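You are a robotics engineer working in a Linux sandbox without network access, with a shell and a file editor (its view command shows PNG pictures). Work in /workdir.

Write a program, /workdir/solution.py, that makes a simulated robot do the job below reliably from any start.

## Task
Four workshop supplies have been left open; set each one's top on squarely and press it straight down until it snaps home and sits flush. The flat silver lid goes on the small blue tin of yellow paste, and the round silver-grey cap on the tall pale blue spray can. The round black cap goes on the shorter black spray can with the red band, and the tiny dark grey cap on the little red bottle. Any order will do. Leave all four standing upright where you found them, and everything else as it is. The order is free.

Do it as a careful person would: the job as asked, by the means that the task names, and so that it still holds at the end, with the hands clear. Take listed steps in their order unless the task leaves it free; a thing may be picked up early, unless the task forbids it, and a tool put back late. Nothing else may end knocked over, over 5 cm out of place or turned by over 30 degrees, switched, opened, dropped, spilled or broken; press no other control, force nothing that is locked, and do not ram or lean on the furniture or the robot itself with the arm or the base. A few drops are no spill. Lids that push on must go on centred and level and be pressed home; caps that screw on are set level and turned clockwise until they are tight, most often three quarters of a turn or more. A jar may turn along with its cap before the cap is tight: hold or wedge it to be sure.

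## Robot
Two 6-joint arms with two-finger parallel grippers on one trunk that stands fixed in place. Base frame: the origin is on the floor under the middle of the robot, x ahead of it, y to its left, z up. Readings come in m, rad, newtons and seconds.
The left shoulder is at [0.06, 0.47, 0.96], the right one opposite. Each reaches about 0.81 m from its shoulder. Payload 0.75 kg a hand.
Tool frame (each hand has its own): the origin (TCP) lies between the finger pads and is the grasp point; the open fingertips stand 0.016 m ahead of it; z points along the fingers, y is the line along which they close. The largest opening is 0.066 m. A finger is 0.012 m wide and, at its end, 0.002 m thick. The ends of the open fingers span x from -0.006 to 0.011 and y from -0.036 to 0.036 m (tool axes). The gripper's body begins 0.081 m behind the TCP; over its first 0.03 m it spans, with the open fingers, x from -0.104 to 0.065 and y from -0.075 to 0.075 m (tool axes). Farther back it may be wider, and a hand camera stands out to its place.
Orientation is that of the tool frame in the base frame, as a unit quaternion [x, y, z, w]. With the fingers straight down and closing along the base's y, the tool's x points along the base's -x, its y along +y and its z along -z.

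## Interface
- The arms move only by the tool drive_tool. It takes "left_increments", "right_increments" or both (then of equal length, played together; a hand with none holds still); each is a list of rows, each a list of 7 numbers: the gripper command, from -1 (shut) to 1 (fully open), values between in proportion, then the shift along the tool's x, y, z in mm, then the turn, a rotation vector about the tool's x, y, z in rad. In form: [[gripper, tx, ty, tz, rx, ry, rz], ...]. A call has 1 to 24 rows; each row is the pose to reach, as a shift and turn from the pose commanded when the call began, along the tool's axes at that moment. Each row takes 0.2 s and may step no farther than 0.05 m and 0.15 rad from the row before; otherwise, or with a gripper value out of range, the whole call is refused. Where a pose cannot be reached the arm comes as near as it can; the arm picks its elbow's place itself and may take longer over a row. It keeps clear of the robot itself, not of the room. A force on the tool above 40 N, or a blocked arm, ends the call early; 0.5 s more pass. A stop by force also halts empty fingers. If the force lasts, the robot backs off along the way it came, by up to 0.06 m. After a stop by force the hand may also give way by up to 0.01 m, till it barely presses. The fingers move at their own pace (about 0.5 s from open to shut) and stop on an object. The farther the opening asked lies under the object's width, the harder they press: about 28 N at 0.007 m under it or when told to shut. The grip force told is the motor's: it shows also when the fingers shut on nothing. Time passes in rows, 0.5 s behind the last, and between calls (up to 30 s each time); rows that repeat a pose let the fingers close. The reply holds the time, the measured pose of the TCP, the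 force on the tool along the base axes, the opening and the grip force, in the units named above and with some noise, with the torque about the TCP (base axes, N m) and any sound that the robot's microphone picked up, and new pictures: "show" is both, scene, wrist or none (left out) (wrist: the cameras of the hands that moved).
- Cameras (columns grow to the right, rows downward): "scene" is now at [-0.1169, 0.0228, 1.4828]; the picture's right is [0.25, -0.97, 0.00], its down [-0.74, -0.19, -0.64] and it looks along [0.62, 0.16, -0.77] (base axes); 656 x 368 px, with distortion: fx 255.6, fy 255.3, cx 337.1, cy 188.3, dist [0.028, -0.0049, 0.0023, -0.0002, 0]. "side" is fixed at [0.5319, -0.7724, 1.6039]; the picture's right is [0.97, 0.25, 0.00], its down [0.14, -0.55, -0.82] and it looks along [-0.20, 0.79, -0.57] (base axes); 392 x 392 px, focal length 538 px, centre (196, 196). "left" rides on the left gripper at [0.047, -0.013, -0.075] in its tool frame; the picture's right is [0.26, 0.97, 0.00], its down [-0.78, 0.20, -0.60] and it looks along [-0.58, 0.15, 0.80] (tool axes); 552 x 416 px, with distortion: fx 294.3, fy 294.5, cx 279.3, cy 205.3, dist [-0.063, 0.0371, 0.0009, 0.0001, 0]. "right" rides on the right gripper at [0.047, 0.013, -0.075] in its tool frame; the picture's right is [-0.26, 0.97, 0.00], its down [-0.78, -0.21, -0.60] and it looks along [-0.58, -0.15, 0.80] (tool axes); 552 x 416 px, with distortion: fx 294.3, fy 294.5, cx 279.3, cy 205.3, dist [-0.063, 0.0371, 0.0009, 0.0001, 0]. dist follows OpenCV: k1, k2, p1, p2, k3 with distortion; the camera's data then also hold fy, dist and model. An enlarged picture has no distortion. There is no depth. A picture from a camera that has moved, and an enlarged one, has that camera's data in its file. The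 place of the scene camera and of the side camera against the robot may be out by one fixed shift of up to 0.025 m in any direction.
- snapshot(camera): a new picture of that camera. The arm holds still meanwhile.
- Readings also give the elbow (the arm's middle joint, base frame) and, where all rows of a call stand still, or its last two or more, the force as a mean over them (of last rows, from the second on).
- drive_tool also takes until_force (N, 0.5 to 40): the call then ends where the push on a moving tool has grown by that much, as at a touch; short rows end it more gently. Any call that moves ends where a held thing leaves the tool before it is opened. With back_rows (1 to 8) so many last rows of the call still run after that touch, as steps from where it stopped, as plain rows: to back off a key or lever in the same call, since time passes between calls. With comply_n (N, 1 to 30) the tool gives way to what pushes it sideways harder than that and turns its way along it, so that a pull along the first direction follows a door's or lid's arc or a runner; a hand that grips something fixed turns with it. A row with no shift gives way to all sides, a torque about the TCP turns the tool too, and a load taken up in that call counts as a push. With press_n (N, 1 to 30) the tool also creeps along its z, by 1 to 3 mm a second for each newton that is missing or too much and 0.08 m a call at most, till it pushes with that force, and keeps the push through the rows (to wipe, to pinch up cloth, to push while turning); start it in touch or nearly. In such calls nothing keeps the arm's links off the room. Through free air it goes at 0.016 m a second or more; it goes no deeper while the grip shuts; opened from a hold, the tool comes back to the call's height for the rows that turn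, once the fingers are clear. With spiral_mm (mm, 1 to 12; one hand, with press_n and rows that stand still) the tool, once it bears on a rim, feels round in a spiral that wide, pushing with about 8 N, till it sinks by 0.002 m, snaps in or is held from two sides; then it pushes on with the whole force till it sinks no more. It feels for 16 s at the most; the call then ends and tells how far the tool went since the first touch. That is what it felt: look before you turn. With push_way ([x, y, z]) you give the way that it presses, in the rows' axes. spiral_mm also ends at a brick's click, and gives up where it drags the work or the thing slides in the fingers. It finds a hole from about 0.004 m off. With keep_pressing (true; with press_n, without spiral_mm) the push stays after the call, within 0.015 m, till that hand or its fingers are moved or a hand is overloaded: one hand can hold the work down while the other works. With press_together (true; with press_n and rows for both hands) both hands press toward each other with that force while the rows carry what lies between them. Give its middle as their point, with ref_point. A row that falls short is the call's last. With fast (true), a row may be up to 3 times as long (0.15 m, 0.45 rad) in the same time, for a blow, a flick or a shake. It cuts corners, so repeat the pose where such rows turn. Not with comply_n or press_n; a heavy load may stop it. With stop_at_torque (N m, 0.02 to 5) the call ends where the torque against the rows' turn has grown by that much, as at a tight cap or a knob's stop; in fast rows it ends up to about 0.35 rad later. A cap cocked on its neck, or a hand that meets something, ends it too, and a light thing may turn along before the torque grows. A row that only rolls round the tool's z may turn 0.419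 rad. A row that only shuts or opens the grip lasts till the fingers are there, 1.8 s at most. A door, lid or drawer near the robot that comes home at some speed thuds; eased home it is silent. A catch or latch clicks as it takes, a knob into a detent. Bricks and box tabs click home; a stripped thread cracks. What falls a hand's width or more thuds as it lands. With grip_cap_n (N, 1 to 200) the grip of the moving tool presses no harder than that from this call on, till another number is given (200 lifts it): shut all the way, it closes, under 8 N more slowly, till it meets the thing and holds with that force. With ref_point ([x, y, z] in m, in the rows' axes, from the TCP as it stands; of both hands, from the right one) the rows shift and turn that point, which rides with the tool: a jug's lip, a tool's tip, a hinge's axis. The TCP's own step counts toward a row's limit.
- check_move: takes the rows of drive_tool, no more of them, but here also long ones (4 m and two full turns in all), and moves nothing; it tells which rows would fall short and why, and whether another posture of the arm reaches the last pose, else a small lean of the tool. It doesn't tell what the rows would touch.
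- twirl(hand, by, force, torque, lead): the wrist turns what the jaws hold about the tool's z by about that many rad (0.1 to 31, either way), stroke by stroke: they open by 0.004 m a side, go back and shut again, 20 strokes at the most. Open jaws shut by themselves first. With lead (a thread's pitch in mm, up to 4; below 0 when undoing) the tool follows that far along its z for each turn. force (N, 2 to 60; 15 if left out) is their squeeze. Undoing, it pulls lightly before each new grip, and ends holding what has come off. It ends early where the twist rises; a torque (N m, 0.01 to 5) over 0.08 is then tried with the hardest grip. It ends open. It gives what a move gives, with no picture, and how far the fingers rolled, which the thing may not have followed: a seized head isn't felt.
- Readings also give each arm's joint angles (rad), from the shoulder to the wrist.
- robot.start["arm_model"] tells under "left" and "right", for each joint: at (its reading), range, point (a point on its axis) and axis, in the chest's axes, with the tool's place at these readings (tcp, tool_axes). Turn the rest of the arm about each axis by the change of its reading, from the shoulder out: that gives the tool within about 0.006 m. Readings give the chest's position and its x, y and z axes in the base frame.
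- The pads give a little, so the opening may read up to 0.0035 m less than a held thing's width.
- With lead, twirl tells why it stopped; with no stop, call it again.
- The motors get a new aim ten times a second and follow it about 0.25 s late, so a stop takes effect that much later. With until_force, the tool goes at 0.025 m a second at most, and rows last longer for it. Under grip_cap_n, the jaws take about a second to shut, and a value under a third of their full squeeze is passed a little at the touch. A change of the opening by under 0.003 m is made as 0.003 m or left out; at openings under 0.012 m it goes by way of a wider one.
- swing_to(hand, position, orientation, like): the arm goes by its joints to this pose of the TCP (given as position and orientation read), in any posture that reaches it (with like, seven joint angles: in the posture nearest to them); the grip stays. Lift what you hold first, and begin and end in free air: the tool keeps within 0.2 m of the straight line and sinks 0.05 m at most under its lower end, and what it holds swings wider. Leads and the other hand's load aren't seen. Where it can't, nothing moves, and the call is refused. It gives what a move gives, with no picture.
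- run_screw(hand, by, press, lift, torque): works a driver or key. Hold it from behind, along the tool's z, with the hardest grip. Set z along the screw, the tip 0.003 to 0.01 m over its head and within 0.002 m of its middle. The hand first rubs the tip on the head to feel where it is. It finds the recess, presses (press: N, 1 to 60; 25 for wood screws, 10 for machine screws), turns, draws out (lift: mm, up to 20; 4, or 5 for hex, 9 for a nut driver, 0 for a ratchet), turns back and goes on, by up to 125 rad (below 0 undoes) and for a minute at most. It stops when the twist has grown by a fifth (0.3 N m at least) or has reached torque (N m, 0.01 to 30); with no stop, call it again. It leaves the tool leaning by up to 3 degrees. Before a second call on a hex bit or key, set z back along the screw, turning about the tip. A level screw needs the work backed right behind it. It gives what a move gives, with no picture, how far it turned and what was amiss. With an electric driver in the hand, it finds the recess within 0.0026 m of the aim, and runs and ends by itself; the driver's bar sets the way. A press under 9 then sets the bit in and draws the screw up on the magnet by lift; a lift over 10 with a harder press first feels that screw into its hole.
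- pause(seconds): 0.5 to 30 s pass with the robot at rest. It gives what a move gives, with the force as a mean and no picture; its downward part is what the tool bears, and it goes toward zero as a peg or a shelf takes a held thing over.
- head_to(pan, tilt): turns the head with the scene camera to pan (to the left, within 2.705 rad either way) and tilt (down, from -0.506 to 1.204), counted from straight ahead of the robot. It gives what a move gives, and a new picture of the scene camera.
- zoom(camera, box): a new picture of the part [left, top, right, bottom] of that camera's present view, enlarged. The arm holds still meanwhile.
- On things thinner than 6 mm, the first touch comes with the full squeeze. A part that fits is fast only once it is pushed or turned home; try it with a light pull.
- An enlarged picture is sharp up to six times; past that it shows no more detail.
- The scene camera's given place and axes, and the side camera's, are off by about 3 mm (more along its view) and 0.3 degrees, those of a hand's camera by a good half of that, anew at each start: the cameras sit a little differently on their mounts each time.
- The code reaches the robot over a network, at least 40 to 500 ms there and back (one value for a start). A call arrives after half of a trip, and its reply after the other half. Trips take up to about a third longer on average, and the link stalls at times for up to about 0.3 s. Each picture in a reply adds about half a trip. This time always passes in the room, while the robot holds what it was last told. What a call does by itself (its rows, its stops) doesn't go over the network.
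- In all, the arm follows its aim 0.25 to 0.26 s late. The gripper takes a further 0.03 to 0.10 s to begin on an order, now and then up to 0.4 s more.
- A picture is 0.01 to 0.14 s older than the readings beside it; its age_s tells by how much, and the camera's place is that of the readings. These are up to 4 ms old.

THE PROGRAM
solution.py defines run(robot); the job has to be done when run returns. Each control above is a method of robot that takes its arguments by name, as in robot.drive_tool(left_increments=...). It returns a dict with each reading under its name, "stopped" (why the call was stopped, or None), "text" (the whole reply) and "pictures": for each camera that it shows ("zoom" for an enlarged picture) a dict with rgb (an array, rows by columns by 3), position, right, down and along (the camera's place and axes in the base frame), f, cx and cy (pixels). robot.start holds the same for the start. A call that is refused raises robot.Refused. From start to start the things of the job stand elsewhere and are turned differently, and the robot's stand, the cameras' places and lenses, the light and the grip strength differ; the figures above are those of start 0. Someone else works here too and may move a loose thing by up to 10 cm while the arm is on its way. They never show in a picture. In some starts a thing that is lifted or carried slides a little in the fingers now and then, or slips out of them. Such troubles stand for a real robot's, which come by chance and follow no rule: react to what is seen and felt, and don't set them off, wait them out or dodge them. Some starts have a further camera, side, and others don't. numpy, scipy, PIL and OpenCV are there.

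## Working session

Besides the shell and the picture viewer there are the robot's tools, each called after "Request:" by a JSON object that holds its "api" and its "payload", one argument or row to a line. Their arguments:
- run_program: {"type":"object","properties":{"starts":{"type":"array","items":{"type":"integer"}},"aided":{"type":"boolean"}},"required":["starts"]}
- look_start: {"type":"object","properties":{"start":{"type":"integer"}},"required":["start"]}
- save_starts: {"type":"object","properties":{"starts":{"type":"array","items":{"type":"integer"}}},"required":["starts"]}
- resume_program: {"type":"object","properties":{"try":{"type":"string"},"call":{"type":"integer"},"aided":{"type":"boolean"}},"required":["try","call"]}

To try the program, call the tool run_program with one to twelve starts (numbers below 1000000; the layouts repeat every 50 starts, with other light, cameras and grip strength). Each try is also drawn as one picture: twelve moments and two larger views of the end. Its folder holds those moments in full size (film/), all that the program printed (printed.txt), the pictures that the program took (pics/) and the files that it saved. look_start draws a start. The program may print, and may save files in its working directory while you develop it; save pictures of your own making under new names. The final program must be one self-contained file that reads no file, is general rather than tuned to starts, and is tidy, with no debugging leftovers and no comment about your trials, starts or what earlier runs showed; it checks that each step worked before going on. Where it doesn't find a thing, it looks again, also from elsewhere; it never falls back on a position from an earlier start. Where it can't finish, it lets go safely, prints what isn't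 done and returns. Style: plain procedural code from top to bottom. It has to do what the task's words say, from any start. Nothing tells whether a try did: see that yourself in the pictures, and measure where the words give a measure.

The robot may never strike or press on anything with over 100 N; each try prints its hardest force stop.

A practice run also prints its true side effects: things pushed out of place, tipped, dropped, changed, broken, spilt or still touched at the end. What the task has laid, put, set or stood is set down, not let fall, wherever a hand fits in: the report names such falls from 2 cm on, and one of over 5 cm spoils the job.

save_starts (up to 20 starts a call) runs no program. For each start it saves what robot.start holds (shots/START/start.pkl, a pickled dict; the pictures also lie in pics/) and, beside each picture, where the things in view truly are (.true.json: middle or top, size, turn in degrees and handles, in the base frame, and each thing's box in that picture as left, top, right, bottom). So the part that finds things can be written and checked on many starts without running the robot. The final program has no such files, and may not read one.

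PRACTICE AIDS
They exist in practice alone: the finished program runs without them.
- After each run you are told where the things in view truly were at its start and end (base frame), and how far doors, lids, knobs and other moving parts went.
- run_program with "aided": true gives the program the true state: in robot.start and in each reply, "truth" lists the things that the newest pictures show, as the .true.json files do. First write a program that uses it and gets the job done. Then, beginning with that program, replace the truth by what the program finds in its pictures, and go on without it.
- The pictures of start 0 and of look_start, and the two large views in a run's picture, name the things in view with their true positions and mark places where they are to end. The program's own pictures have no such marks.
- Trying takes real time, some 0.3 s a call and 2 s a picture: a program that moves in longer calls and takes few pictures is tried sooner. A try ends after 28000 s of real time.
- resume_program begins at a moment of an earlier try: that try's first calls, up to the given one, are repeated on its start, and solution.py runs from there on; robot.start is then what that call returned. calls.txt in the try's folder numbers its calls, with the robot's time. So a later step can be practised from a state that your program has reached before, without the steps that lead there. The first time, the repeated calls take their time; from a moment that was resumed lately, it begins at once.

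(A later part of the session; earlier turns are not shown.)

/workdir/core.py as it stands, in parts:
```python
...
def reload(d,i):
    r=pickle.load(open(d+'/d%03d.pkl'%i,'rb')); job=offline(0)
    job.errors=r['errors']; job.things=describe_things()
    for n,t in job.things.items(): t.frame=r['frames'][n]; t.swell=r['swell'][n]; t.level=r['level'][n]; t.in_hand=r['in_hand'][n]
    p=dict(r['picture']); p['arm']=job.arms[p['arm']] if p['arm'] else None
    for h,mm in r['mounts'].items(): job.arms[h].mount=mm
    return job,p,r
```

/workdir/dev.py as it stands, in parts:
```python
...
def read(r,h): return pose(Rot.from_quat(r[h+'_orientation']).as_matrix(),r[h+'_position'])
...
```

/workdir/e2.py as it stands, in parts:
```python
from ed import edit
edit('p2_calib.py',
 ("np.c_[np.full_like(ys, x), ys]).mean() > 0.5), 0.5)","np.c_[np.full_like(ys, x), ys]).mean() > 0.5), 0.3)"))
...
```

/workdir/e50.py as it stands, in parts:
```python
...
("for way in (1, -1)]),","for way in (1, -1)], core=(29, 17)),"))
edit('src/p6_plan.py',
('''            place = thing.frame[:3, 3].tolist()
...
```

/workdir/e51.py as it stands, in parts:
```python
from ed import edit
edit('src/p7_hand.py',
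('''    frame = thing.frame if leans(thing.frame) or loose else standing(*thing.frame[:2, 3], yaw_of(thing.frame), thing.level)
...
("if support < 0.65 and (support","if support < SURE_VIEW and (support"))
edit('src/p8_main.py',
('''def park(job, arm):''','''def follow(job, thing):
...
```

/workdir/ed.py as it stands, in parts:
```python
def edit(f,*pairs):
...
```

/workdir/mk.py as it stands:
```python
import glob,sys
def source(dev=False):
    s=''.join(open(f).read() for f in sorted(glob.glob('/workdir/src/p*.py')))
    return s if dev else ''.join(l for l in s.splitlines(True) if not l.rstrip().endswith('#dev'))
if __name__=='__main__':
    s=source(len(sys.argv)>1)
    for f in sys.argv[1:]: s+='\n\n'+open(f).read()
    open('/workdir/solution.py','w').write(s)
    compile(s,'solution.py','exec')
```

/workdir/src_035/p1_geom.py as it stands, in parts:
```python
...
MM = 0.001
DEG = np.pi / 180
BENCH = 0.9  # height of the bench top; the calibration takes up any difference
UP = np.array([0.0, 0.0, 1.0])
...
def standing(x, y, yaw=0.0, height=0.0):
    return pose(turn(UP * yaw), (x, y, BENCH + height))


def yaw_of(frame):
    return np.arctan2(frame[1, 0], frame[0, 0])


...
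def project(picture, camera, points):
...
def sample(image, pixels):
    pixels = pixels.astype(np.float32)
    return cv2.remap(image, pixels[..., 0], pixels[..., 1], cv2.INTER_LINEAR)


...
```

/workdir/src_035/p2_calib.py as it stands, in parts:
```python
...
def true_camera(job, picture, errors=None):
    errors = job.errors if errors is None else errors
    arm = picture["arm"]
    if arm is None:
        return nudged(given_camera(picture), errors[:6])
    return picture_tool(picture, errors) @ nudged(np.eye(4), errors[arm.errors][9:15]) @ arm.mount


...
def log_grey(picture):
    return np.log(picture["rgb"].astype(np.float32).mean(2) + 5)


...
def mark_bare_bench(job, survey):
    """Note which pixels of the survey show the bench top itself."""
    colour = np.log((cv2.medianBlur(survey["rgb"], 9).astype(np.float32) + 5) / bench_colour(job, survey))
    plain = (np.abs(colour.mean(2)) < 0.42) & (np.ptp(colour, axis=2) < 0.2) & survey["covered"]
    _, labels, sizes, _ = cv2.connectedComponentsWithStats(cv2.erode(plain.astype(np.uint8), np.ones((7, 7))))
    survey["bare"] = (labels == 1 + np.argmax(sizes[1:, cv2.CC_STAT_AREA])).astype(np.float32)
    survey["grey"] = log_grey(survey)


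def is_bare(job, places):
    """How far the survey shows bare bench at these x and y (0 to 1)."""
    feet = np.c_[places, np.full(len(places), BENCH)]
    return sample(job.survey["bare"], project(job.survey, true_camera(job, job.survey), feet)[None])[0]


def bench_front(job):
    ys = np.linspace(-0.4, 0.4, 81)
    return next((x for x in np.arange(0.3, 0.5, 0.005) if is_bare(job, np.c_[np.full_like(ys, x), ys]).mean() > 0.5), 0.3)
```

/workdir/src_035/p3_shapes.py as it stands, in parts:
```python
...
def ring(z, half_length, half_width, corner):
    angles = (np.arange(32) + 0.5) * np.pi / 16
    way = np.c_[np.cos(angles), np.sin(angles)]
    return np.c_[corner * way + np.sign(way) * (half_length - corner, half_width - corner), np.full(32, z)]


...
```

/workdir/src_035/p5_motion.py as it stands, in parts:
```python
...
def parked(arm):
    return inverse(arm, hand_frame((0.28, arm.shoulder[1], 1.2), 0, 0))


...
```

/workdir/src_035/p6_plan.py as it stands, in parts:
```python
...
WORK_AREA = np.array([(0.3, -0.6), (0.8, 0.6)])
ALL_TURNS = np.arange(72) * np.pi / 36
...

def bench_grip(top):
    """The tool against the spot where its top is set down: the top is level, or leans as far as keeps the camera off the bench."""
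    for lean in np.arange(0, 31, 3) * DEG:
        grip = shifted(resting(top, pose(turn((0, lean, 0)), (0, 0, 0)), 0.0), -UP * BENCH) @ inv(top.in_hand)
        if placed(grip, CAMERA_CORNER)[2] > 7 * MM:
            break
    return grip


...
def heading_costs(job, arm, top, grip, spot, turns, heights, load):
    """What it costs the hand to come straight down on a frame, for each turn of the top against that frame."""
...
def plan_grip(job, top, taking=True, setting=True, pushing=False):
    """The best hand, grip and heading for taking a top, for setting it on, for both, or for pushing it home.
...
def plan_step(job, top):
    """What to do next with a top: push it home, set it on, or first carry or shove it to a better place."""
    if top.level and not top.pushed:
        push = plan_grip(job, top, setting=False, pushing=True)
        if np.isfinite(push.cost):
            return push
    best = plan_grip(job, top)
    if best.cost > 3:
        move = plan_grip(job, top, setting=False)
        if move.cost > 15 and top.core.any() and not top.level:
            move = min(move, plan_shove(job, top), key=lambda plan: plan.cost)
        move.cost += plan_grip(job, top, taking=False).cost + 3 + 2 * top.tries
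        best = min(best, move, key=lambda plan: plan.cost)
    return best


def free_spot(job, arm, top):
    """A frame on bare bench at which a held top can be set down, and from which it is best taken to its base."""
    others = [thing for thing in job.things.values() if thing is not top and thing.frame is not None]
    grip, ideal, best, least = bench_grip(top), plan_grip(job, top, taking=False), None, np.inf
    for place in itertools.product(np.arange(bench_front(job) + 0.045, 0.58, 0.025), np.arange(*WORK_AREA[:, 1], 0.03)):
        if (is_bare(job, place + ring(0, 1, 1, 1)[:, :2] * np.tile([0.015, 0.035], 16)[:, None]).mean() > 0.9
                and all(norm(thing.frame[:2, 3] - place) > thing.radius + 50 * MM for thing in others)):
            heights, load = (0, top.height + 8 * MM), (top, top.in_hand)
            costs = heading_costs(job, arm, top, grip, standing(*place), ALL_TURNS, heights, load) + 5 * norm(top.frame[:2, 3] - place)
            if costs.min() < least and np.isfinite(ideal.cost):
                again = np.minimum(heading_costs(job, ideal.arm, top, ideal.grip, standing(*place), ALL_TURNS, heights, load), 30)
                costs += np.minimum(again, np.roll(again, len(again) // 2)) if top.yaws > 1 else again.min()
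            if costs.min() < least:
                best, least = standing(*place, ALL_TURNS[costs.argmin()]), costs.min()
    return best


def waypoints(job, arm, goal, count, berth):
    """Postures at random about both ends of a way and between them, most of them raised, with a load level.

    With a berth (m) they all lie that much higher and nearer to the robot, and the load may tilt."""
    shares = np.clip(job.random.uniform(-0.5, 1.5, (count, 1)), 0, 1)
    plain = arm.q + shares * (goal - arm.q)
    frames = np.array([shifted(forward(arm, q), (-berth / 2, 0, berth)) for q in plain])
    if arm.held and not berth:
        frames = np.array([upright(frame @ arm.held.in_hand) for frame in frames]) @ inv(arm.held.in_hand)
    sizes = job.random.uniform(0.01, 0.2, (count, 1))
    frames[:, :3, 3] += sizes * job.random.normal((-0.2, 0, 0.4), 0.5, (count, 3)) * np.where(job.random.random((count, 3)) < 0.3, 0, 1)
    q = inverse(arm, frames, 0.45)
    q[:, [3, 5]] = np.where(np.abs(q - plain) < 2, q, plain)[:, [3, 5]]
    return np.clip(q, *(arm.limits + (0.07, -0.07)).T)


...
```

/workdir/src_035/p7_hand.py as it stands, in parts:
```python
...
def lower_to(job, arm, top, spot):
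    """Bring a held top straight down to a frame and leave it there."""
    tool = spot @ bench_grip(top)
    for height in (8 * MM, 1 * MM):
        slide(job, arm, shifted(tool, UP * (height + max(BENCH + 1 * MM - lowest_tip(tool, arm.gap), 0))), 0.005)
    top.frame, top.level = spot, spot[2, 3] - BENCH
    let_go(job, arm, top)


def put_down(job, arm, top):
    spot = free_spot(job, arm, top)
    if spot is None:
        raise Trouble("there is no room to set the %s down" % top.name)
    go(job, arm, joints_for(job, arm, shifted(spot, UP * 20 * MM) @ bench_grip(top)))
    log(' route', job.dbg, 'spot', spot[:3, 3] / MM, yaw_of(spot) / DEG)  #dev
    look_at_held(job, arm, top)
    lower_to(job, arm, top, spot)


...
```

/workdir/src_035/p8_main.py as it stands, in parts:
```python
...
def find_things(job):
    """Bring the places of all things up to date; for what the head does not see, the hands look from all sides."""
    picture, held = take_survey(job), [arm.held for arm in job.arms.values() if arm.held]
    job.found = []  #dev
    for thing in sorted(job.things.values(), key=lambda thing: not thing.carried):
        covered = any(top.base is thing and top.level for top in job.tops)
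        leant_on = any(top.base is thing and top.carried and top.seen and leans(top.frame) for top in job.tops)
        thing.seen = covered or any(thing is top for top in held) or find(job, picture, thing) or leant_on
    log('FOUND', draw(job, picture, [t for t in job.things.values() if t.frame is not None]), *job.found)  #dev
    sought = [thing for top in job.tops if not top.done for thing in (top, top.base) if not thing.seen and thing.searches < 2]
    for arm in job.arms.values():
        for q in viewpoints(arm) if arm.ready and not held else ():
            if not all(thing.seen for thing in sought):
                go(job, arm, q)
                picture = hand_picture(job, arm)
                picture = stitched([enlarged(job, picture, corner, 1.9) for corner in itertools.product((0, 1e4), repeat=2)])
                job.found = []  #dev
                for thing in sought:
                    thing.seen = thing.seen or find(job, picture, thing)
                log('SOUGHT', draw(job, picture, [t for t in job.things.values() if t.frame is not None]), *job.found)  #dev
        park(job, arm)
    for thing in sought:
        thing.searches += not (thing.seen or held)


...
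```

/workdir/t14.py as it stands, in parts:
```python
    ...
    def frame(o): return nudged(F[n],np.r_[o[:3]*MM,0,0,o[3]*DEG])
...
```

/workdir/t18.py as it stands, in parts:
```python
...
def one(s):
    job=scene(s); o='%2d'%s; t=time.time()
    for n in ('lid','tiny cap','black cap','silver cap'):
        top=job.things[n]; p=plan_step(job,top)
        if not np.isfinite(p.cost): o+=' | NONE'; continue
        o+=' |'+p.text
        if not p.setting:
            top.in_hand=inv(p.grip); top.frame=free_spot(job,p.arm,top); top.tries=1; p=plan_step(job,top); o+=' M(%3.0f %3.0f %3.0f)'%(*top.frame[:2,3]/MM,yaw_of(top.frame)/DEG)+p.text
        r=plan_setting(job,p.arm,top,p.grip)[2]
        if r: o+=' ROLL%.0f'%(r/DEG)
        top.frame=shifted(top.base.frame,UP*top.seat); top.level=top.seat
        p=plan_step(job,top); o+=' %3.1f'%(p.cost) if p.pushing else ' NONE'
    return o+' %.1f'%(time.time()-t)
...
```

```bash
cd /workdir && cat > e1.py <<'EOF'
from ed import edit
edit('p2_calib.py',
 ('''    """How far the survey shows bare bench at these x and y (0 to 1)."""
    feet = np.c_[places, np.full(len(places), BENCH)]
    return sample(job.survey["bare"], project(job.survey, true_camera(job, job.survey), feet)[None])[0]
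''','''    """How far the last survey with empty hands shows bare bench at these x and y (0 to 1)."""
    feet = np.c_[places, np.full(len(places), BENCH)]
    return sample(job.latest["bare"], project(job.latest, true_camera(job, job.latest), feet)[None])[0]
'''),
 ('''    survey["grey"] = log_grey(survey)
''','''    survey["grey"], job.latest = log_grey(survey), survey
'''))
edit('p6_plan.py',
 ('def bench_grip(top):','def bench_grip(top, in_hand):'),
 ('-UP * BENCH) @ inv(top.in_hand)','-UP * BENCH) @ inv(in_hand)'),
 ('''        move.cost += plan_grip(job, top, taking=False).cost + 3 + 2 * top.tries
''','''        move.cost += plan_grip(job, top, taking=False).cost + 2 * top.tries
        if move.cost < best.cost:
            move.cost += 3 if move.shoving else 1 + min(free_spot(job, move.arm, top, inv(move.grip))[0], 50)
'''),
 (('def free_spot(','def waypoints('),'''def free_spot(job, arm, top, in_hand):
    """A frame on bare bench at which a top can be set down, and from which it is best taken to its base: (cost, frame)."""
    grip, ideal, best = bench_grip(top, in_hand), plan_grip(job, top, taking=False), (np.inf, None)
    heights, load = (0, top.height + 8 * MM), (top, in_hand)
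    for place in itertools.product(np.arange(bench_front(job) + 0.045, 0.58, 0.025), np.arange(*WORK_AREA[:, 1], 0.03)):
        if is_bare(job, place + ring(0, 1, 1, 1)[:, :2] * np.tile([0.015, 0.035], 16)[:, None]).mean() > 0.9:
            costs = heading_costs(job, arm, top, grip, standing(*place), ALL_TURNS, heights, load) + 5 * norm(top.frame[:2, 3] - place)
            if costs.min() < best[0] and np.isfinite(ideal.cost):
                again = np.minimum(heading_costs(job, ideal.arm, top, ideal.grip, standing(*place), ALL_TURNS, heights, load), 30)
                costs += np.minimum(again, np.roll(again, len(again) // 2)) if top.yaws > 1 else again.min()
            if costs.min() < best[0]:
                best = costs.min(), standing(*place, ALL_TURNS[costs.argmin()])
    return best


'''))
edit('p7_hand.py',
 ('spot @ bench_grip(top)','spot @ bench_grip(top, top.in_hand)'),
 ('spot = free_spot(job, arm, top)','spot = free_spot(job, arm, top, top.in_hand)[1]'),
 ('@ bench_grip(top)))','@ bench_grip(top, top.in_hand)))'))
edit('p8_main.py',
 ('''    job.found = []  #dev
    for thing in sorted(''','''    if not held:
        mark_bare_bench(job, picture)
    job.found = []  #dev
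    for thing in sorted('''))
EOF
python e1.py; sed -i 's/top.frame=free_spot(job,p.arm,top)/top.frame=free_spot(job,p.arm,top,top.in_hand)[1]/' t18.py
cat > t60.py <<'EOF'
import mk
from core import *
exec(compile(mk.source(True),'core_src','exec'))
d='runs/035_start205'
job,survey,_=reload(d,1)
job.random=np.random.default_rng(0)
job.survey=survey; survey['covered']=np.ones(survey['rgb'].shape[:2],bool); t=time.time(); mark_bare_bench(job,survey); print(time.time()-t)
for a in job.arms.values(): a.ready=True; a.q=parked(a); a.gap=.066
top=job.things['lid']
t=time.time(); p=plan_step(job,top); print(p.text,p.cost,p.setting,time.time()-t)
c,f=free_spot(job,p.arm,top,inv(p.grip)); print(c,f[:3,3],yaw_of(f)/DEG)
top.frame=f; top.tries=1; p=plan_step(job,top); print(p.text,p.cost,p.setting,time.time()-t)
EOF
OMP_NUM_THREADS=1 python t60.py;  OMP_NUM_THREADS=1 python t18.py > v/t18_after.txt; diff <(sed 's/ [0-9.]*$//' v/t18_before.txt) <(sed 's/ [0-9.]*$//' v/t18_after.txt)
```

```text
0.37238502502441406
l-24 p 33 r  0 h -90 c 4.5 8.534636742528402 False 1.4044864177703857
2.4084567609199414 [ 0.4  -0.15  0.9 ] -55.0
r  0 p 30 r  0 h -55 c 0.8 0.7954071845426355 True 2.4609603881835938
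6c6
<  5 |l-24 p 33 r  0 h -90 c 4.6 M(575 180 -85)l  0 p 30 r  0 h -85 c 0.2 ROLL-15 0.0 |l  0 p 15 r  0 h -20 c 0.0 0.0 |l  0 p 33 r  0 h  70 c 0.0 0.0 |r  0 p 45 r  0 h  50 c 0.2 0.3
---
>  5 |l-24 p 33 r  0 h -90 c 4.6 M(400  30  25)r  0 p 30 r  0 h  25 c 1.7 0.0 |l  0 p 15 r  0 h -20 c 0.0 0.0 |l  0 p 33 r  0 h  70 c 0.0 0.0 |r  0 p 45 r  0 h  50 c 0.2 0.3
```

```bash
cd /workdir && python mk.py dev_log.py && python -c "import ast;ast.parse(open('solution.py').read())"
```

```text
(no output)
```

Request:
{"api": "run_program", "payload": {
  "starts": [255,257,259,267,270,272,274,275,261,268,278,252],
  "aided": true
}}

```text
start 255: the program ran to its end; ended at 634 s after 507 calls; force stops 0; side effects: none; picture: runs/036_start255/film.png
truly, at the start (base frame, m): flux tin middle [0.481, -0.118, 0.908], turned -48.0 degrees; zinc spray can middle [0.468, -0.015, 0.988], turned -107.0 degrees; glue activator can middle [0.511, 0.131, 0.972], turned 31.0 degrees; threadlock bottle middle [0.5, 0.294, 0.925], turned -15.0 degrees; glue activator can button middle [0.511, 0.131, 1.053], slid to -0.0 (shut 0.0, open 0.003); glue activator can cap middle [0.4, 0.235, 0.919], turned -90.0 degrees; threadlock cap middle [0.4, 0.345, 0.907], turned -90.0 degrees; zinc spray can cap middle [0.4, 0.115, 0.919], turned -90.0 degrees; zinc spray can button middle [0.468, -0.015, 1.086], slid to -0.0 (shut 0.0, open 0.003); flux tin lid middle [0.4, -0.005, 0.902], turned -90.0 degrees; aluminium block middle [0.66, -0.39, 0.915], turned -90.0 degrees
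truly, at the end (base frame, m): flux tin middle [0.481, -0.116, 0.908], turned -47.0 degrees; zinc spray can middle [0.468, -0.015, 0.988], turned -107.0 degrees; glue activator can middle [0.512, 0.131, 0.972], turned 31.0 degrees; threadlock bottle middle [0.5, 0.293, 0.925], turned -15.0 degrees; threadlock cap middle [0.5, 0.293, 0.947], turned -92.0 degrees; glue activator can cap middle [0.512, 0.131, 1.058], turned 158.0 degrees; glue activator can button middle [0.512, 0.131, 1.053], slid to -0.0 (shut 0.0, open 0.003)
truly, parts that move: glue activator can button slides from 0 (shut) to 3 (open) mm: -0 at the start, -0 to -0 on the way, -0 at the end; zinc spray can button slides from 0 (shut) to 3 (open) mm: -0 at the start, -0 to -0 on the way, -0 at the end; desk fan vanes turns from 0 (shut) to 180 (open) degrees: 0 at the start, 0 to 0 on the way, 0 at the end; desk fan speed dial turns from 0 (shut) to 120 (open) degrees: 0 at the start, 0 to 0 on the way, 0 at the end; kitchen scale tare button slides from 0 (shut) to 2 (open) mm: -0 at the start, -0 to -0 on the way, -0 at the end; top side bench drawer slides from 0 (shut) to 420 (open) mm: -0 at the start, -0 to -0 on the way, -0 at the end; middle side bench drawer slides from 0 (shut) to 420 (open) mm: 0 at the start, 0 to 0 on the way, 0 at the end
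Trouble: the left arm was stopped: stopped in row 9 (left hand): the held thing left the tool; the commanded pose is now the measured one
The lid is fast on the tin.
The tiny cap is fast on the bottle.
The black cap is fast on the black can.
The silver cap is fast on the blue can.

start 257: the program ran to its end; ended at 618 s after 492 calls; force stops 0; side effects: none; picture: runs/036_start257/film.png
truly, at the start (base frame, m): flux tin middle [0.559, -0.26, 0.908], turned 114.0 degrees; zinc spray can middle [0.596, -0.165, 0.988], turned -70.0 degrees; glue activator can middle [0.634, -0.063, 0.972], turned 68.0 degrees; threadlock bottle middle [0.517, 0.027, 0.925], turned 158.0 degrees; zinc spray can cap middle [0.45, -0.147, 0.919], turned -90.0 degrees; glue activator can cap middle [0.45, -0.027, 0.919], turned -90.0 degrees; zinc spray can button middle [0.596, -0.165, 1.086], slid to -0.0 (shut 0.0, open 0.003); flux tin lid middle [0.45, -0.267, 0.902], turned -90.0 degrees; glue activator can button middle [0.634, -0.063, 1.053], slid to -0.0 (shut 0.0, open 0.003); threadlock cap middle [0.45, 0.083, 0.907], turned -90.0 degrees
truly, at the end (base frame, m): flux tin middle [0.559, -0.26, 0.908], turned 114.0 degrees; zinc spray can middle [0.596, -0.165, 0.988], turned -70.0 degrees; glue activator can middle [0.635, -0.063, 0.972], turned 68.0 degrees; threadlock bottle middle [0.518, 0.027, 0.925], turned 153.0 degrees; flux tin lid middle [0.559, -0.26, 0.92], turned -65.0 degrees
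truly, parts that move: zinc spray can button slides from 0 (shut) to 3 (open) mm: -0 at the start, -0 to -0 on the way, -0 at the end; glue activator can button slides from 0 (shut) to 3 (open) mm: -0 at the start, -0 to -0 on the way, -0 at the end; desk fan vanes turns from 0 (shut) to 180 (open) degrees: 0 at the start, 0 to 0 on the way, 0 at the end; desk fan speed dial turns from 0 (shut) to 120 (open) degrees: 0 at the start, 0 to 0 on the way, 0 at the end; kitchen scale tare button slides from 0 (shut) to 2 (open) mm: -0 at the start, -0 to -0 on the way, -0 at the end; top side bench drawer slides from 0 (shut) to 420 (open) mm: -0 at the start, -0 to -0 on the way, -0 at the end; middle side bench drawer slides from 0 (shut) to 420 (open) mm: 0 at the start, 0 to 0 on the way, 0 at the end
The lid is fast on the tin.
The tiny cap is fast on the bottle.
The black cap is fast on the black can.
The silver cap is fast on the blue can.

start 259: the program ran to its end; ended at 725 s after 454 calls; force stops 0; side effects: none; picture: runs/036_start259/film.png
truly, at the start (base frame, m): flux tin middle [0.578, -0.098, 0.908], turned 58.0 degrees; zinc spray can middle [0.508, -0.218, 0.988], turned -132.0 degrees; glue activator can middle [0.478, 0.059, 0.972], turned -5.0 degrees; threadlock bottle middle [0.436, 0.134, 0.925], turned -66.0 degrees; zinc spray can button middle [0.508, -0.218, 1.086], slid to -0.0 (shut 0.0, open 0.003); zinc spray can cap middle [0.4, -0.071, 0.919], turned -90.0 degrees; glue activator can button middle [0.478, 0.059, 1.053], slid to -0.0 (shut 0.0, open 0.003); flux tin lid middle [0.4, -0.191, 0.902], turned -90.0 degrees; glue activator can cap middle [0.4, 0.049, 0.919], turned -90.0 degrees; threadlock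 cap middle [0.4, 0.159, 0.907], turned -90.0 degrees; guide rail middle [0.63, 0.5, 0.907], turned -90.0 degrees
truly, at the end (base frame, m): flux tin middle [0.579, -0.097, 0.908], turned 58.0 degrees; zinc spray can middle [0.508, -0.218, 0.988], turned -132.0 degrees; glue activator can middle [0.478, 0.059, 0.972], turned -5.0 degrees; threadlock bottle middle [0.436, 0.134, 0.925], turned -66.0 degrees; zinc spray can cap middle [0.508, -0.218, 1.091], turned -111.0 degrees; zinc spray can button middle [0.508, -0.218, 1.086], slid to -0.0 (shut 0.0, open 0.003); threadlock cap middle [0.436, 0.134, 0.947], turned -109.0 degrees
truly, parts that move: zinc spray can button slides from 0 (shut) to 3 (open) mm: -0 at the start, -0 to -0 on the way, -0 at the end; glue activator can button slides from 0 (shut) to 3 (open) mm: -0 at the start, -0 to -0 on the way, -0 at the end; desk fan vanes turns from 0 (shut) to 180 (open) degrees: 0 at the start, 0 to 0 on the way, 0 at the end; desk fan speed dial turns from 0 (shut) to 120 (open) degrees: 0 at the start, 0 to 0 on the way, 0 at the end; kitchen scale tare button slides from 0 (shut) to 2 (open) mm: -0 at the start, -0 to -0 on the way, -0 at the end; top side bench drawer slides from 0 (shut) to 420 (open) mm: -0 at the start, -0 to -0 on the way, -0 at the end; middle side bench drawer slides from 0 (shut) to 420 (open) mm: 0 at the start, 0 to 0 on the way, 0 at the end
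The lid is fast on the tin.
The tiny cap is fast on the bottle.
The black cap is fast on the black can.
The silver cap is fast on the blue can.

start 267: the program ran to its end; ended at 586 s after 444 calls; force stops 0; side effects: none; picture: runs/036_start267/film.png
truly, at the start (base frame, m): flux tin middle [0.641, -0.258, 0.908], turned 86.0 degrees; zinc spray can middle [0.579, -0.002, 0.988], turned 81.0 degrees; glue activator can middle [0.578, 0.105, 0.972], turned -7.0 degrees; threadlock bottle middle [0.579, 0.244, 0.925], turned -133.0 degrees; glue activator can cap middle [0.465, 0.08, 0.919], turned -90.0 degrees; glue activator can button middle [0.578, 0.105, 1.053], slid to -0.0 (shut 0.0, open 0.003); zinc spray can button middle [0.579, -0.002, 1.086], slid to -0.0 (shut 0.0, open 0.003); threadlock cap middle [0.465, 0.19, 0.907], turned -90.0 degrees; zinc spray can cap middle [0.465, -0.04, 0.919], turned -90.0 degrees; aluminium block middle [0.66, -0.44, 0.915], turned -90.0 degrees; flux tin lid middle [0.465, -0.16, 0.902], turned -90.0 degrees
truly, at the end (base frame, m): flux tin middle [0.641, -0.258, 0.908], turned 87.0 degrees; zinc spray can middle [0.579, -0.002, 0.988], turned 80.0 degrees; glue activator can middle [0.579, 0.105, 0.972], turned -7.0 degrees; threadlock bottle middle [0.578, 0.245, 0.925], turned -137.0 degrees
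truly, parts that move: glue activator can button slides from 0 (shut) to 3 (open) mm: -0 at the start, -0 to -0 on the way, -0 at the end; zinc spray can button slides from 0 (shut) to 3 (open) mm: -0 at the start, -0 to -0 on the way, -0 at the end; desk fan vanes turns from 0 (shut) to 180 (open) degrees: 0 at the start, 0 to 0 on the way, 0 at the end; desk fan speed dial turns from 0 (shut) to 120 (open) degrees: 0 at the start, 0 to 0 on the way, 0 at the end; kitchen scale tare button slides from 0 (shut) to 2 (open) mm: -0 at the start, -0 to -0 on the way, -0 at the end; top side bench drawer slides from 0 (shut) to 420 (open) mm: -0 at the start, -0 to -0 on the way, -0 at the end; middle side bench drawer slides from 0 (shut) to 420 (open) mm: 0 at the start, 0 to 0 on the way, 0 at the end; spray bottle trigger turns from 0 (shut) to 20 (open) degrees: -0 at the start, -0 to -0 on the way, -0 at the end
The lid is fast on the tin.
The tiny cap is fast on the bottle.
The black cap is fast on the black can.
The silver cap is fast on the blue can.

start 270: the program ran to its end; ended at 897 s after 603 calls; force stops 0; side effects: none; picture: runs/036_start270/film.png
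truly, at the start (base frame, m): flux tin middle [0.694, -0.187, 0.908], turned -121.0 degrees; zinc spray can middle [0.623, -0.016, 0.988], turned -136.0 degrees; glue activator can middle [0.664, 0.155, 0.972], turned 84.0 degrees; threadlock bottle middle [0.474, 0.306, 0.925], turned 175.0 degrees; glue activator can cap middle [0.5, 0.129, 0.919], turned -90.0 degrees; zinc spray can cap middle [0.5, 0.009, 0.919], turned -90.0 degrees; threadlock cap middle [0.5, 0.239, 0.907], turned -90.0 degrees; zinc spray can button middle [0.623, -0.016, 1.086], slid to -0.0 (shut 0.0, open 0.003); glue activator can button middle [0.664, 0.155, 1.053], slid to -0.0 (shut 0.0, open 0.003); flux tin lid middle [0.5, -0.111, 0.902], turned -90.0 degrees
truly, at the end (base frame, m): flux tin middle [0.694, -0.186, 0.908], turned -121.0 degrees; zinc spray can middle [0.623, -0.016, 0.988], turned -136.0 degrees; glue activator can middle [0.664, 0.155, 0.972], turned 84.0 degrees; threadlock bottle middle [0.475, 0.305, 0.925], turned 172.0 degrees; threadlock cap middle [0.475, 0.305, 0.947], turned -75.0 degrees
truly, parts that move: zinc spray can button slides from 0 (shut) to 3 (open) mm: -0 at the start, -0 to -0 on the way, -0 at the end; glue activator can button slides from 0 (shut) to 3 (open) mm: -0 at the start, -0 to -0 on the way, -0 at the end; kitchen scale tare button slides from 0 (shut) to 2 (open) mm: -0 at the start, -0 to -0 on the way, -0 at the end; top side bench drawer slides from 0 (shut) to 420 (open) mm: 0 at the start, 0 to 0 on the way, 0 at the end; middle side bench drawer slides from 0 (shut) to 420 (open) mm: 0 at the start, 0 to 0 on the way, 0 at the end
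Trouble: the lid lies off centre
The lid is fast on the tin.
The tiny cap is fast on the bottle.
The black cap is fast on the black can.
The silver cap is fast on the blue can.

start 272: the program ran to its end; ended at 693 s after 496 calls; force stops 0; side effects: none; picture: runs/036_start272/film.png
truly, at the start (base frame, m): flux tin middle [0.593, -0.211, 0.908], turned -72.0 degrees; zinc spray can middle [0.605, -0.029, 0.988], turned -174.0 degrees; glue activator can middle [0.576, 0.134, 0.972], turned 46.0 degrees; threadlock bottle middle [0.498, 0.346, 0.925], turned -173.0 degrees; threadlock cap middle [0.45, 0.206, 0.907], turned -90.0 degrees; glue activator can button middle [0.576, 0.134, 1.053], slid to -0.0 (shut 0.0, open 0.003); glue activator can cap middle [0.45, 0.096, 0.919], turned -90.0 degrees; zinc spray can cap middle [0.45, -0.024, 0.919], turned -90.0 degrees; zinc spray can button middle [0.605, -0.029, 1.086], slid to -0.0 (shut 0.0, open 0.003); flux tin lid middle [0.45, -0.144, 0.902], turned -90.0 degrees
truly, at the end (base frame, m): flux tin middle [0.593, -0.21, 0.908], turned -72.0 degrees; zinc spray can middle [0.605, -0.029, 0.988], turned -174.0 degrees; glue activator can middle [0.576, 0.134, 0.972], turned 46.0 degrees; threadlock bottle middle [0.497, 0.345, 0.925], turned -173.0 degrees; threadlock cap middle [0.497, 0.345, 0.947], turned -66.0 degrees
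truly, parts that move: glue activator can button slides from 0 (shut) to 3 (open) mm: -0 at the start, -0 to -0 on the way, -0 at the end; zinc spray can button slides from 0 (shut) to 3 (open) mm: -0 at the start, -0 to -0 on the way, -0 at the end; desk fan vanes turns from 0 (shut) to 180 (open) degrees: 0 at the start, 0 to 0 on the way, 0 at the end; desk fan speed dial turns from 0 (shut) to 120 (open) degrees: 0 at the start, 0 to 0 on the way, 0 at the end; kitchen scale tare button slides from 0 (shut) to 2 (open) mm: -0 at the start, -0 to -0 on the way, -0 at the end; top side bench drawer slides from 0 (shut) to 420 (open) mm: -0 at the start, -0 to -0 on the way, -0 at the end; middle side bench drawer slides from 0 (shut) to 420 (open) mm: 0 at the start, 0 to 0 on the way, 0 at the end; spray bottle trigger turns from 0 (shut) to 20 (open) degrees: -0 at the start, -0 to -0 on the way, -0 at the end
The lid is fast on the tin.
The tiny cap is fast on the bottle.
The black cap is fast on the black can.
The silver cap is fast on the blue can.

start 274: the program ran to its end; ended at 586 s after 470 calls; force stops 0; side effects: none; picture: runs/036_start274/film.png
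truly, at the start (base frame, m): flux tin middle [0.511, -0.221, 0.908], turned 15.0 degrees; zinc spray can middle [0.607, -0.004, 0.988], turned -88.0 degrees; glue activator can middle [0.587, 0.088, 0.972], turned -14.0 degrees; threadlock bottle middle [0.71, 0.318, 0.925], turned -68.0 degrees; glue activator can button middle [0.587, 0.088, 1.053], slid to -0.0 (shut 0.0, open 0.003); glue activator can cap middle [0.509, 0.13, 0.919], turned -90.0 degrees; threadlock cap middle [0.509, 0.24, 0.907], turned -90.0 degrees; zinc spray can button middle [0.607, -0.004, 1.086], slid to -0.0 (shut 0.0, open 0.003); zinc spray can cap middle [0.509, 0.01, 0.919], turned -90.0 degrees
truly, at the end (base frame, m): flux tin middle [0.511, -0.222, 0.908], turned 16.0 degrees; zinc spray can middle [0.607, -0.004, 0.988], turned -88.0 degrees; glue activator can middle [0.587, 0.088, 0.972], turned -13.0 degrees; threadlock bottle middle [0.711, 0.318, 0.925], turned -69.0 degrees; flux tin lid middle [0.511, -0.222, 0.92], turned -165.0 degrees
truly, parts that move: glue activator can button slides from 0 (shut) to 3 (open) mm: -0 at the start, -0 to -0 on the way, -0 at the end; zinc spray can button slides from 0 (shut) to 3 (open) mm: -0 at the start, -0 to -0 on the way, -0 at the end; kitchen scale tare button slides from 0 (shut) to 2 (open) mm: -0 at the start, -0 to -0 on the way, -0 at the end; top side bench drawer slides from 0 (shut) to 420 (open) mm: -0 at the start, -0 to -0 on the way, -0 at the end; middle side bench drawer slides from 0 (shut) to 420 (open) mm: 0 at the start, 0 to 0 on the way, 0 at the end; desk fan speed dial turns from 0 (shut) to 120 (open) degrees: 0 at the start, 0 to 0 on the way, 0 at the end; spray bottle trigger turns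 from 0 (shut) to 20 (open) degrees: -0 at the start, -0 to -0 on the way, -0 at the end
The lid is fast on the tin.
The tiny cap is fast on the bottle.
The black cap is fast on the black can.
The silver cap is fast on the blue can.

start 275: the program ran to its end; ended at 561 s after 459 calls; force stops 0; side effects: none; picture: runs/036_start275/film.png
truly, at the start (base frame, m): flux tin middle [0.555, -0.167, 0.908], turned 1.0 degrees; zinc spray can middle [0.65, 0.067, 0.988], turned -30.0 degrees; glue activator can middle [0.61, 0.223, 0.972], turned 85.0 degrees; threadlock bottle middle [0.543, 0.404, 0.925], turned 54.0 degrees; threadlock cap middle [0.45, 0.243, 0.907], turned -90.0 degrees; glue activator can button middle [0.61, 0.223, 1.053], slid to -0.0 (shut 0.0, open 0.003); glue activator can cap middle [0.45, 0.133, 0.919], turned -90.0 degrees; zinc spray can cap middle [0.45, 0.013, 0.919], turned -90.0 degrees; zinc spray can button middle [0.65, 0.067, 1.086], slid to -0.0 (shut 0.0, open 0.003)
truly, at the end (base frame, m): flux tin middle [0.555, -0.167, 0.908], turned 0.0 degrees; zinc spray can middle [0.651, 0.067, 0.988], turned -30.0 degrees; glue activator can middle [0.611, 0.223, 0.972], turned 85.0 degrees; threadlock bottle middle [0.543, 0.404, 0.925], turned 54.0 degrees; threadlock cap middle [0.543, 0.404, 0.947], turned -71.0 degrees; glue activator can cap middle [0.611, 0.223, 1.058], turned -160.0 degrees; glue activator can button middle [0.611, 0.223, 1.053], slid to -0.0 (shut 0.0, open 0.003)
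truly, parts that move: glue activator can button slides from 0 (shut) to 3 (open) mm: -0 at the start, -0 to -0 on the way, -0 at the end; zinc spray can button slides from 0 (shut) to 3 (open) mm: -0 at the start, -0 to -0 on the way, -0 at the end; desk fan vanes turns from 0 (shut) to 180 (open) degrees: 0 at the start, 0 to 0 on the way, 0 at the end; desk fan speed dial turns from 0 (shut) to 120 (open) degrees: 0 at the start, 0 to 0 on the way, 0 at the end; kitchen scale tare button slides from 0 (shut) to 2 (open) mm: -0 at the start, -0 to -0 on the way, -0 at the end; top side bench drawer slides from 0 (shut) to 420 (open) mm: -0 at the start, -0 to -0 on the way, -0 at the end; middle side bench drawer slides from 0 (shut) to 420 (open) mm: 0 at the start, 0 to 0 on the way, 0 at the end; spray bottle trigger turns from 0 (shut) to 20 (open) degrees: -0 at the start, -0 to -0 on the way, -0 at the end
The lid is fast on the tin.
The tiny cap is fast on the bottle.
The black cap is fast on the black can.
The silver cap is fast on the blue can.

start 261: the program ran to its end; ended at 710 s after 528 calls; force stops 0; side effects: none; picture: runs/036_start261/film.png
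truly, at the start (base frame, m): flux tin middle [0.547, -0.109, 0.908], turned 161.0 degrees; zinc spray can middle [0.57, 0.008, 0.988], turned -81.0 degrees; glue activator can middle [0.561, 0.114, 0.972], turned -44.0 degrees; threadlock bottle middle [0.522, 0.316, 0.925], turned -116.0 degrees; threadlock cap middle [0.4, 0.17, 0.907], turned -90.0 degrees; glue activator can button middle [0.561, 0.114, 1.053], slid to -0.0 (shut 0.0, open 0.003); glue activator can cap middle [0.4, 0.06, 0.919], turned -90.0 degrees; zinc spray can button middle [0.57, 0.008, 1.086], slid to -0.0 (shut 0.0, open 0.003); zinc spray can cap middle [0.4, -0.06, 0.919], turned -90.0 degrees; flux tin lid middle [0.4, -0.18, 0.902], turned -90.0 degrees; guide rail middle [0.63, 0.3, 0.907], turned -90.0 degrees
truly, at the end (base frame, m): flux tin middle [0.549, -0.108, 0.908], turned 161.0 degrees; zinc spray can middle [0.57, 0.008, 0.988], turned -81.0 degrees; glue activator can middle [0.562, 0.114, 0.972], turned -44.0 degrees; threadlock bottle middle [0.523, 0.316, 0.925], turned -116.0 degrees; threadlock cap middle [0.523, 0.316, 0.947], turned 158.0 degrees
truly, parts that move: glue activator can button slides from 0 (shut) to 3 (open) mm: -0 at the start, -0 to -0 on the way, -0 at the end; zinc spray can button slides from 0 (shut) to 3 (open) mm: -0 at the start, -0 to -0 on the way, -0 at the end; desk fan vanes turns from 0 (shut) to 180 (open) degrees: 0 at the start, 0 to 0 on the way, 0 at the end; desk fan speed dial turns from 0 (shut) to 120 (open) degrees: 0 at the start, 0 to 0 on the way, 0 at the end; kitchen scale tare button slides from 0 (shut) to 2 (open) mm: -0 at the start, -0 to -0 on the way, -0 at the end; top side bench drawer slides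 from 0 (shut) to 420 (open) mm: -0 at the start, -0 to -0 on the way, -0 at the end; middle side bench drawer slides from 0 (shut) to 420 (open) mm: 0 at the start, 0 to 0 on the way, 0 at the end; spray bottle trigger turns from 0 (shut) to 20 (open) degrees: -0 at the start, -0 to -0 on the way, -0 at the end
Trouble: the right arm was stopped: stopped in row 10 (right hand): the held thing left the tool; the commanded pose is now the measured one
The lid is fast on the tin.
The tiny cap is fast on the bottle.
The black cap is fast on the black can.
The silver cap is fast on the blue can.

start 268: the program ran to its end; ended at 561 s after 450 calls; force stops 0; side effects: none; picture: runs/036_start268/film.png
truly, at the start (base frame, m): flux tin middle [0.526, -0.094, 0.908], turned 177.0 degrees; zinc spray can middle [0.576, 0.024, 0.988], turned 17.0 degrees; glue activator can middle [0.593, 0.17, 0.972], turned 64.0 degrees; threadlock bottle middle [0.627, 0.23, 0.925], turned -72.0 degrees; glue activator can cap middle [0.45, 0.199, 0.919], turned -90.0 degrees; zinc spray can cap middle [0.45, 0.079, 0.919], turned -90.0 degrees; glue activator can button middle [0.593, 0.17, 1.053], slid to -0.0 (shut 0.0, open 0.003); zinc spray can button middle [0.576, 0.024, 1.086], slid to -0.0 (shut 0.0, open 0.003); threadlock cap middle [0.45, 0.309, 0.907], turned -90.0 degrees; flux tin lid middle [0.45, -0.041, 0.902], turned -90.0 degrees
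truly, at the end (base frame, m): flux tin middle [0.527, -0.093, 0.908], turned 177.0 degrees; zinc spray can middle [0.576, 0.024, 0.988], turned 17.0 degrees; glue activator can middle [0.593, 0.169, 0.972], turned 64.0 degrees; threadlock bottle middle [0.627, 0.229, 0.925], turned -72.0 degrees
truly, parts that move: glue activator can button slides from 0 (shut) to 3 (open) mm: -0 at the start, -0 to -0 on the way, -0 at the end; zinc spray can button slides from 0 (shut) to 3 (open) mm: -0 at the start, -0 to -0 on the way, -0 at the end; desk fan vanes turns from 0 (shut) to 180 (open) degrees: 0 at the start, 0 to 0 on the way, 0 at the end; desk fan speed dial turns from 0 (shut) to 120 (open) degrees: 0 at the start, 0 to 0 on the way, 0 at the end; kitchen scale tare button slides from 0 (shut) to 2 (open) mm: -0 at the start, -0 to -0 on the way, -0 at the end; top side bench drawer slides from 0 (shut) to 420 (open) mm: -0 at the start, -0 to -0 on the way, -0 at the end; middle side bench drawer slides from 0 (shut) to 420 (open) mm: 0 at the start, 0 to 0 on the way, 0 at the end; spray bottle trigger turns from 0 (shut) to 20 (open) degrees: -0 at the start, -0 to -0 on the way, -0 at the end
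The lid is fast on the tin.
The tiny cap is fast on the bottle.
The black cap is fast on the black can.
The silver cap is fast on the blue can.

start 278: the program ran to its end; ended at 576 s after 467 calls; force stops 0; side effects: none; picture: runs/036_start278/film.png
truly, at the start (base frame, m): flux tin middle [0.513, -0.26, 0.908], turned 132.0 degrees; zinc spray can middle [0.668, -0.167, 0.988], turned -30.0 degrees; glue activator can middle [0.526, 0.095, 0.972], turned -167.0 degrees; threadlock bottle middle [0.446, 0.093, 0.925], turned 173.0 degrees; zinc spray can cap middle [0.45, -0.101, 0.919], turned -90.0 degrees; flux tin lid middle [0.45, -0.221, 0.902], turned -90.0 degrees; glue activator can cap middle [0.45, 0.019, 0.919], turned -90.0 degrees; glue activator can button middle [0.526, 0.095, 1.053], slid to -0.0 (shut 0.0, open 0.003); threadlock cap middle [0.45, 0.129, 0.907], turned -90.0 degrees; zinc spray can button middle [0.668, -0.167, 1.086], slid to -0.0 (shut 0.0, open 0.003)
truly, at the end (base frame, m): flux tin middle [0.513, -0.259, 0.908], turned 131.0 degrees; zinc spray can middle [0.668, -0.167, 0.988], turned -30.0 degrees; glue activator can middle [0.527, 0.094, 0.972], turned -167.0 degrees; threadlock bottle middle [0.446, 0.093, 0.925], turned 173.0 degrees; flux tin lid middle [0.513, -0.259, 0.92], turned -49.0 degrees
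truly, parts that move: glue activator can button slides from 0 (shut) to 3 (open) mm: -0 at the start, -0 to -0 on the way, -0 at the end; zinc spray can button slides from 0 (shut) to 3 (open) mm: -0 at the start, -0 to -0 on the way, -0 at the end; desk fan vanes turns from 0 (shut) to 180 (open) degrees: 0 at the start, 0 to 0 on the way, 0 at the end; kitchen scale tare button slides from 0 (shut) to 2 (open) mm: -0 at the start, -0 to -0 on the way, -0 at the end; top side bench drawer slides from 0 (shut) to 420 (open) mm: -0 at the start, -0 to -0 on the way, -0 at the end; middle side bench drawer slides from 0 (shut) to 420 (open) mm: 0 at the start, 0 to 0 on the way, 0 at the end; desk fan speed dial turns from 0 (shut) to 120 (open) degrees: 0 at the start, 0 to 0 on the way, 0 at the end
The lid is fast on the tin.
The tiny cap is fast on the bottle.
The black cap is fast on the black can.
The silver cap is fast on the blue can.

start 252: the program ran to its end; ended at 566 s after 441 calls; force stops 0; side effects: none; picture: runs/036_start252/film.png
truly, at the start (base frame, m): flux tin middle [0.437, -0.04, 0.908], turned 19.0 degrees; zinc spray can middle [0.573, 0.191, 0.988], turned -134.0 degrees; glue activator can middle [0.587, 0.371, 0.972], turned 81.0 degrees; threadlock bottle middle [0.588, 0.303, 0.925], turned 66.0 degrees; glue activator can cap middle [0.447, 0.28, 0.919], turned -90.0 degrees; threadlock cap middle [0.447, 0.39, 0.907], turned -90.0 degrees; glue activator can button middle [0.587, 0.371, 1.053], slid to -0.0 (shut 0.0, open 0.003); zinc spray can button middle [0.573, 0.191, 1.086], slid to -0.0 (shut 0.0, open 0.003); zinc spray can cap middle [0.447, 0.16, 0.919], turned -90.0 degrees; cable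 scrap middle [0.622, -0.529, 0.904], turned -50.0 degrees
truly, at the end (base frame, m): flux tin middle [0.438, -0.04, 0.908], turned 19.0 degrees; zinc spray can middle [0.574, 0.19, 0.988], turned -135.0 degrees; glue activator can middle [0.587, 0.371, 0.972], turned 81.0 degrees; threadlock bottle middle [0.588, 0.303, 0.925], turned 66.0 degrees; glue activator can cap middle [0.587, 0.371, 1.058], turned -74.0 degrees; glue activator can button middle [0.587, 0.371, 1.053], slid to -0.0 (shut 0.0, open 0.003); zinc spray can cap middle [0.574, 0.19, 1.091], turned -169.0 degrees; zinc spray can button middle [0.574, 0.19, 1.086], slid to -0.0 (shut 0.0, open 0.003); threadlock cap middle [0.588, 0.303, 0.947], turned 56.0 degrees
truly, parts that move: glue activator can button slides from 0 (shut) to 3 (open) mm: -0 at the start, -0 to -0 on the way, -0 at the end; zinc spray can button slides from 0 (shut) to 3 (open) mm: -0 at the start, -0 to -0 on the way, -0 at the end; kitchen scale tare button slides from 0 (shut) to 2 (open) mm: -0 at the start, -0 to -0 on the way, -0 at the end; top side bench drawer slides from 0 (shut) to 420 (open) mm: 0 at the start, 0 to 0 on the way, 0 at the end; middle side bench drawer slides from 0 (shut) to 420 (open) mm: 0 at the start, 0 to 0 on the way, 0 at the end; spray bottle trigger turns from 0 (shut) to 20 (open) degrees: -0 at the start, -0 to -0 on the way, -0 at the end
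The lid is fast on the tin.
The tiny cap is fast on the bottle.
The black cap is fast on the black can.
The silver cap is fast on the blue can.
```

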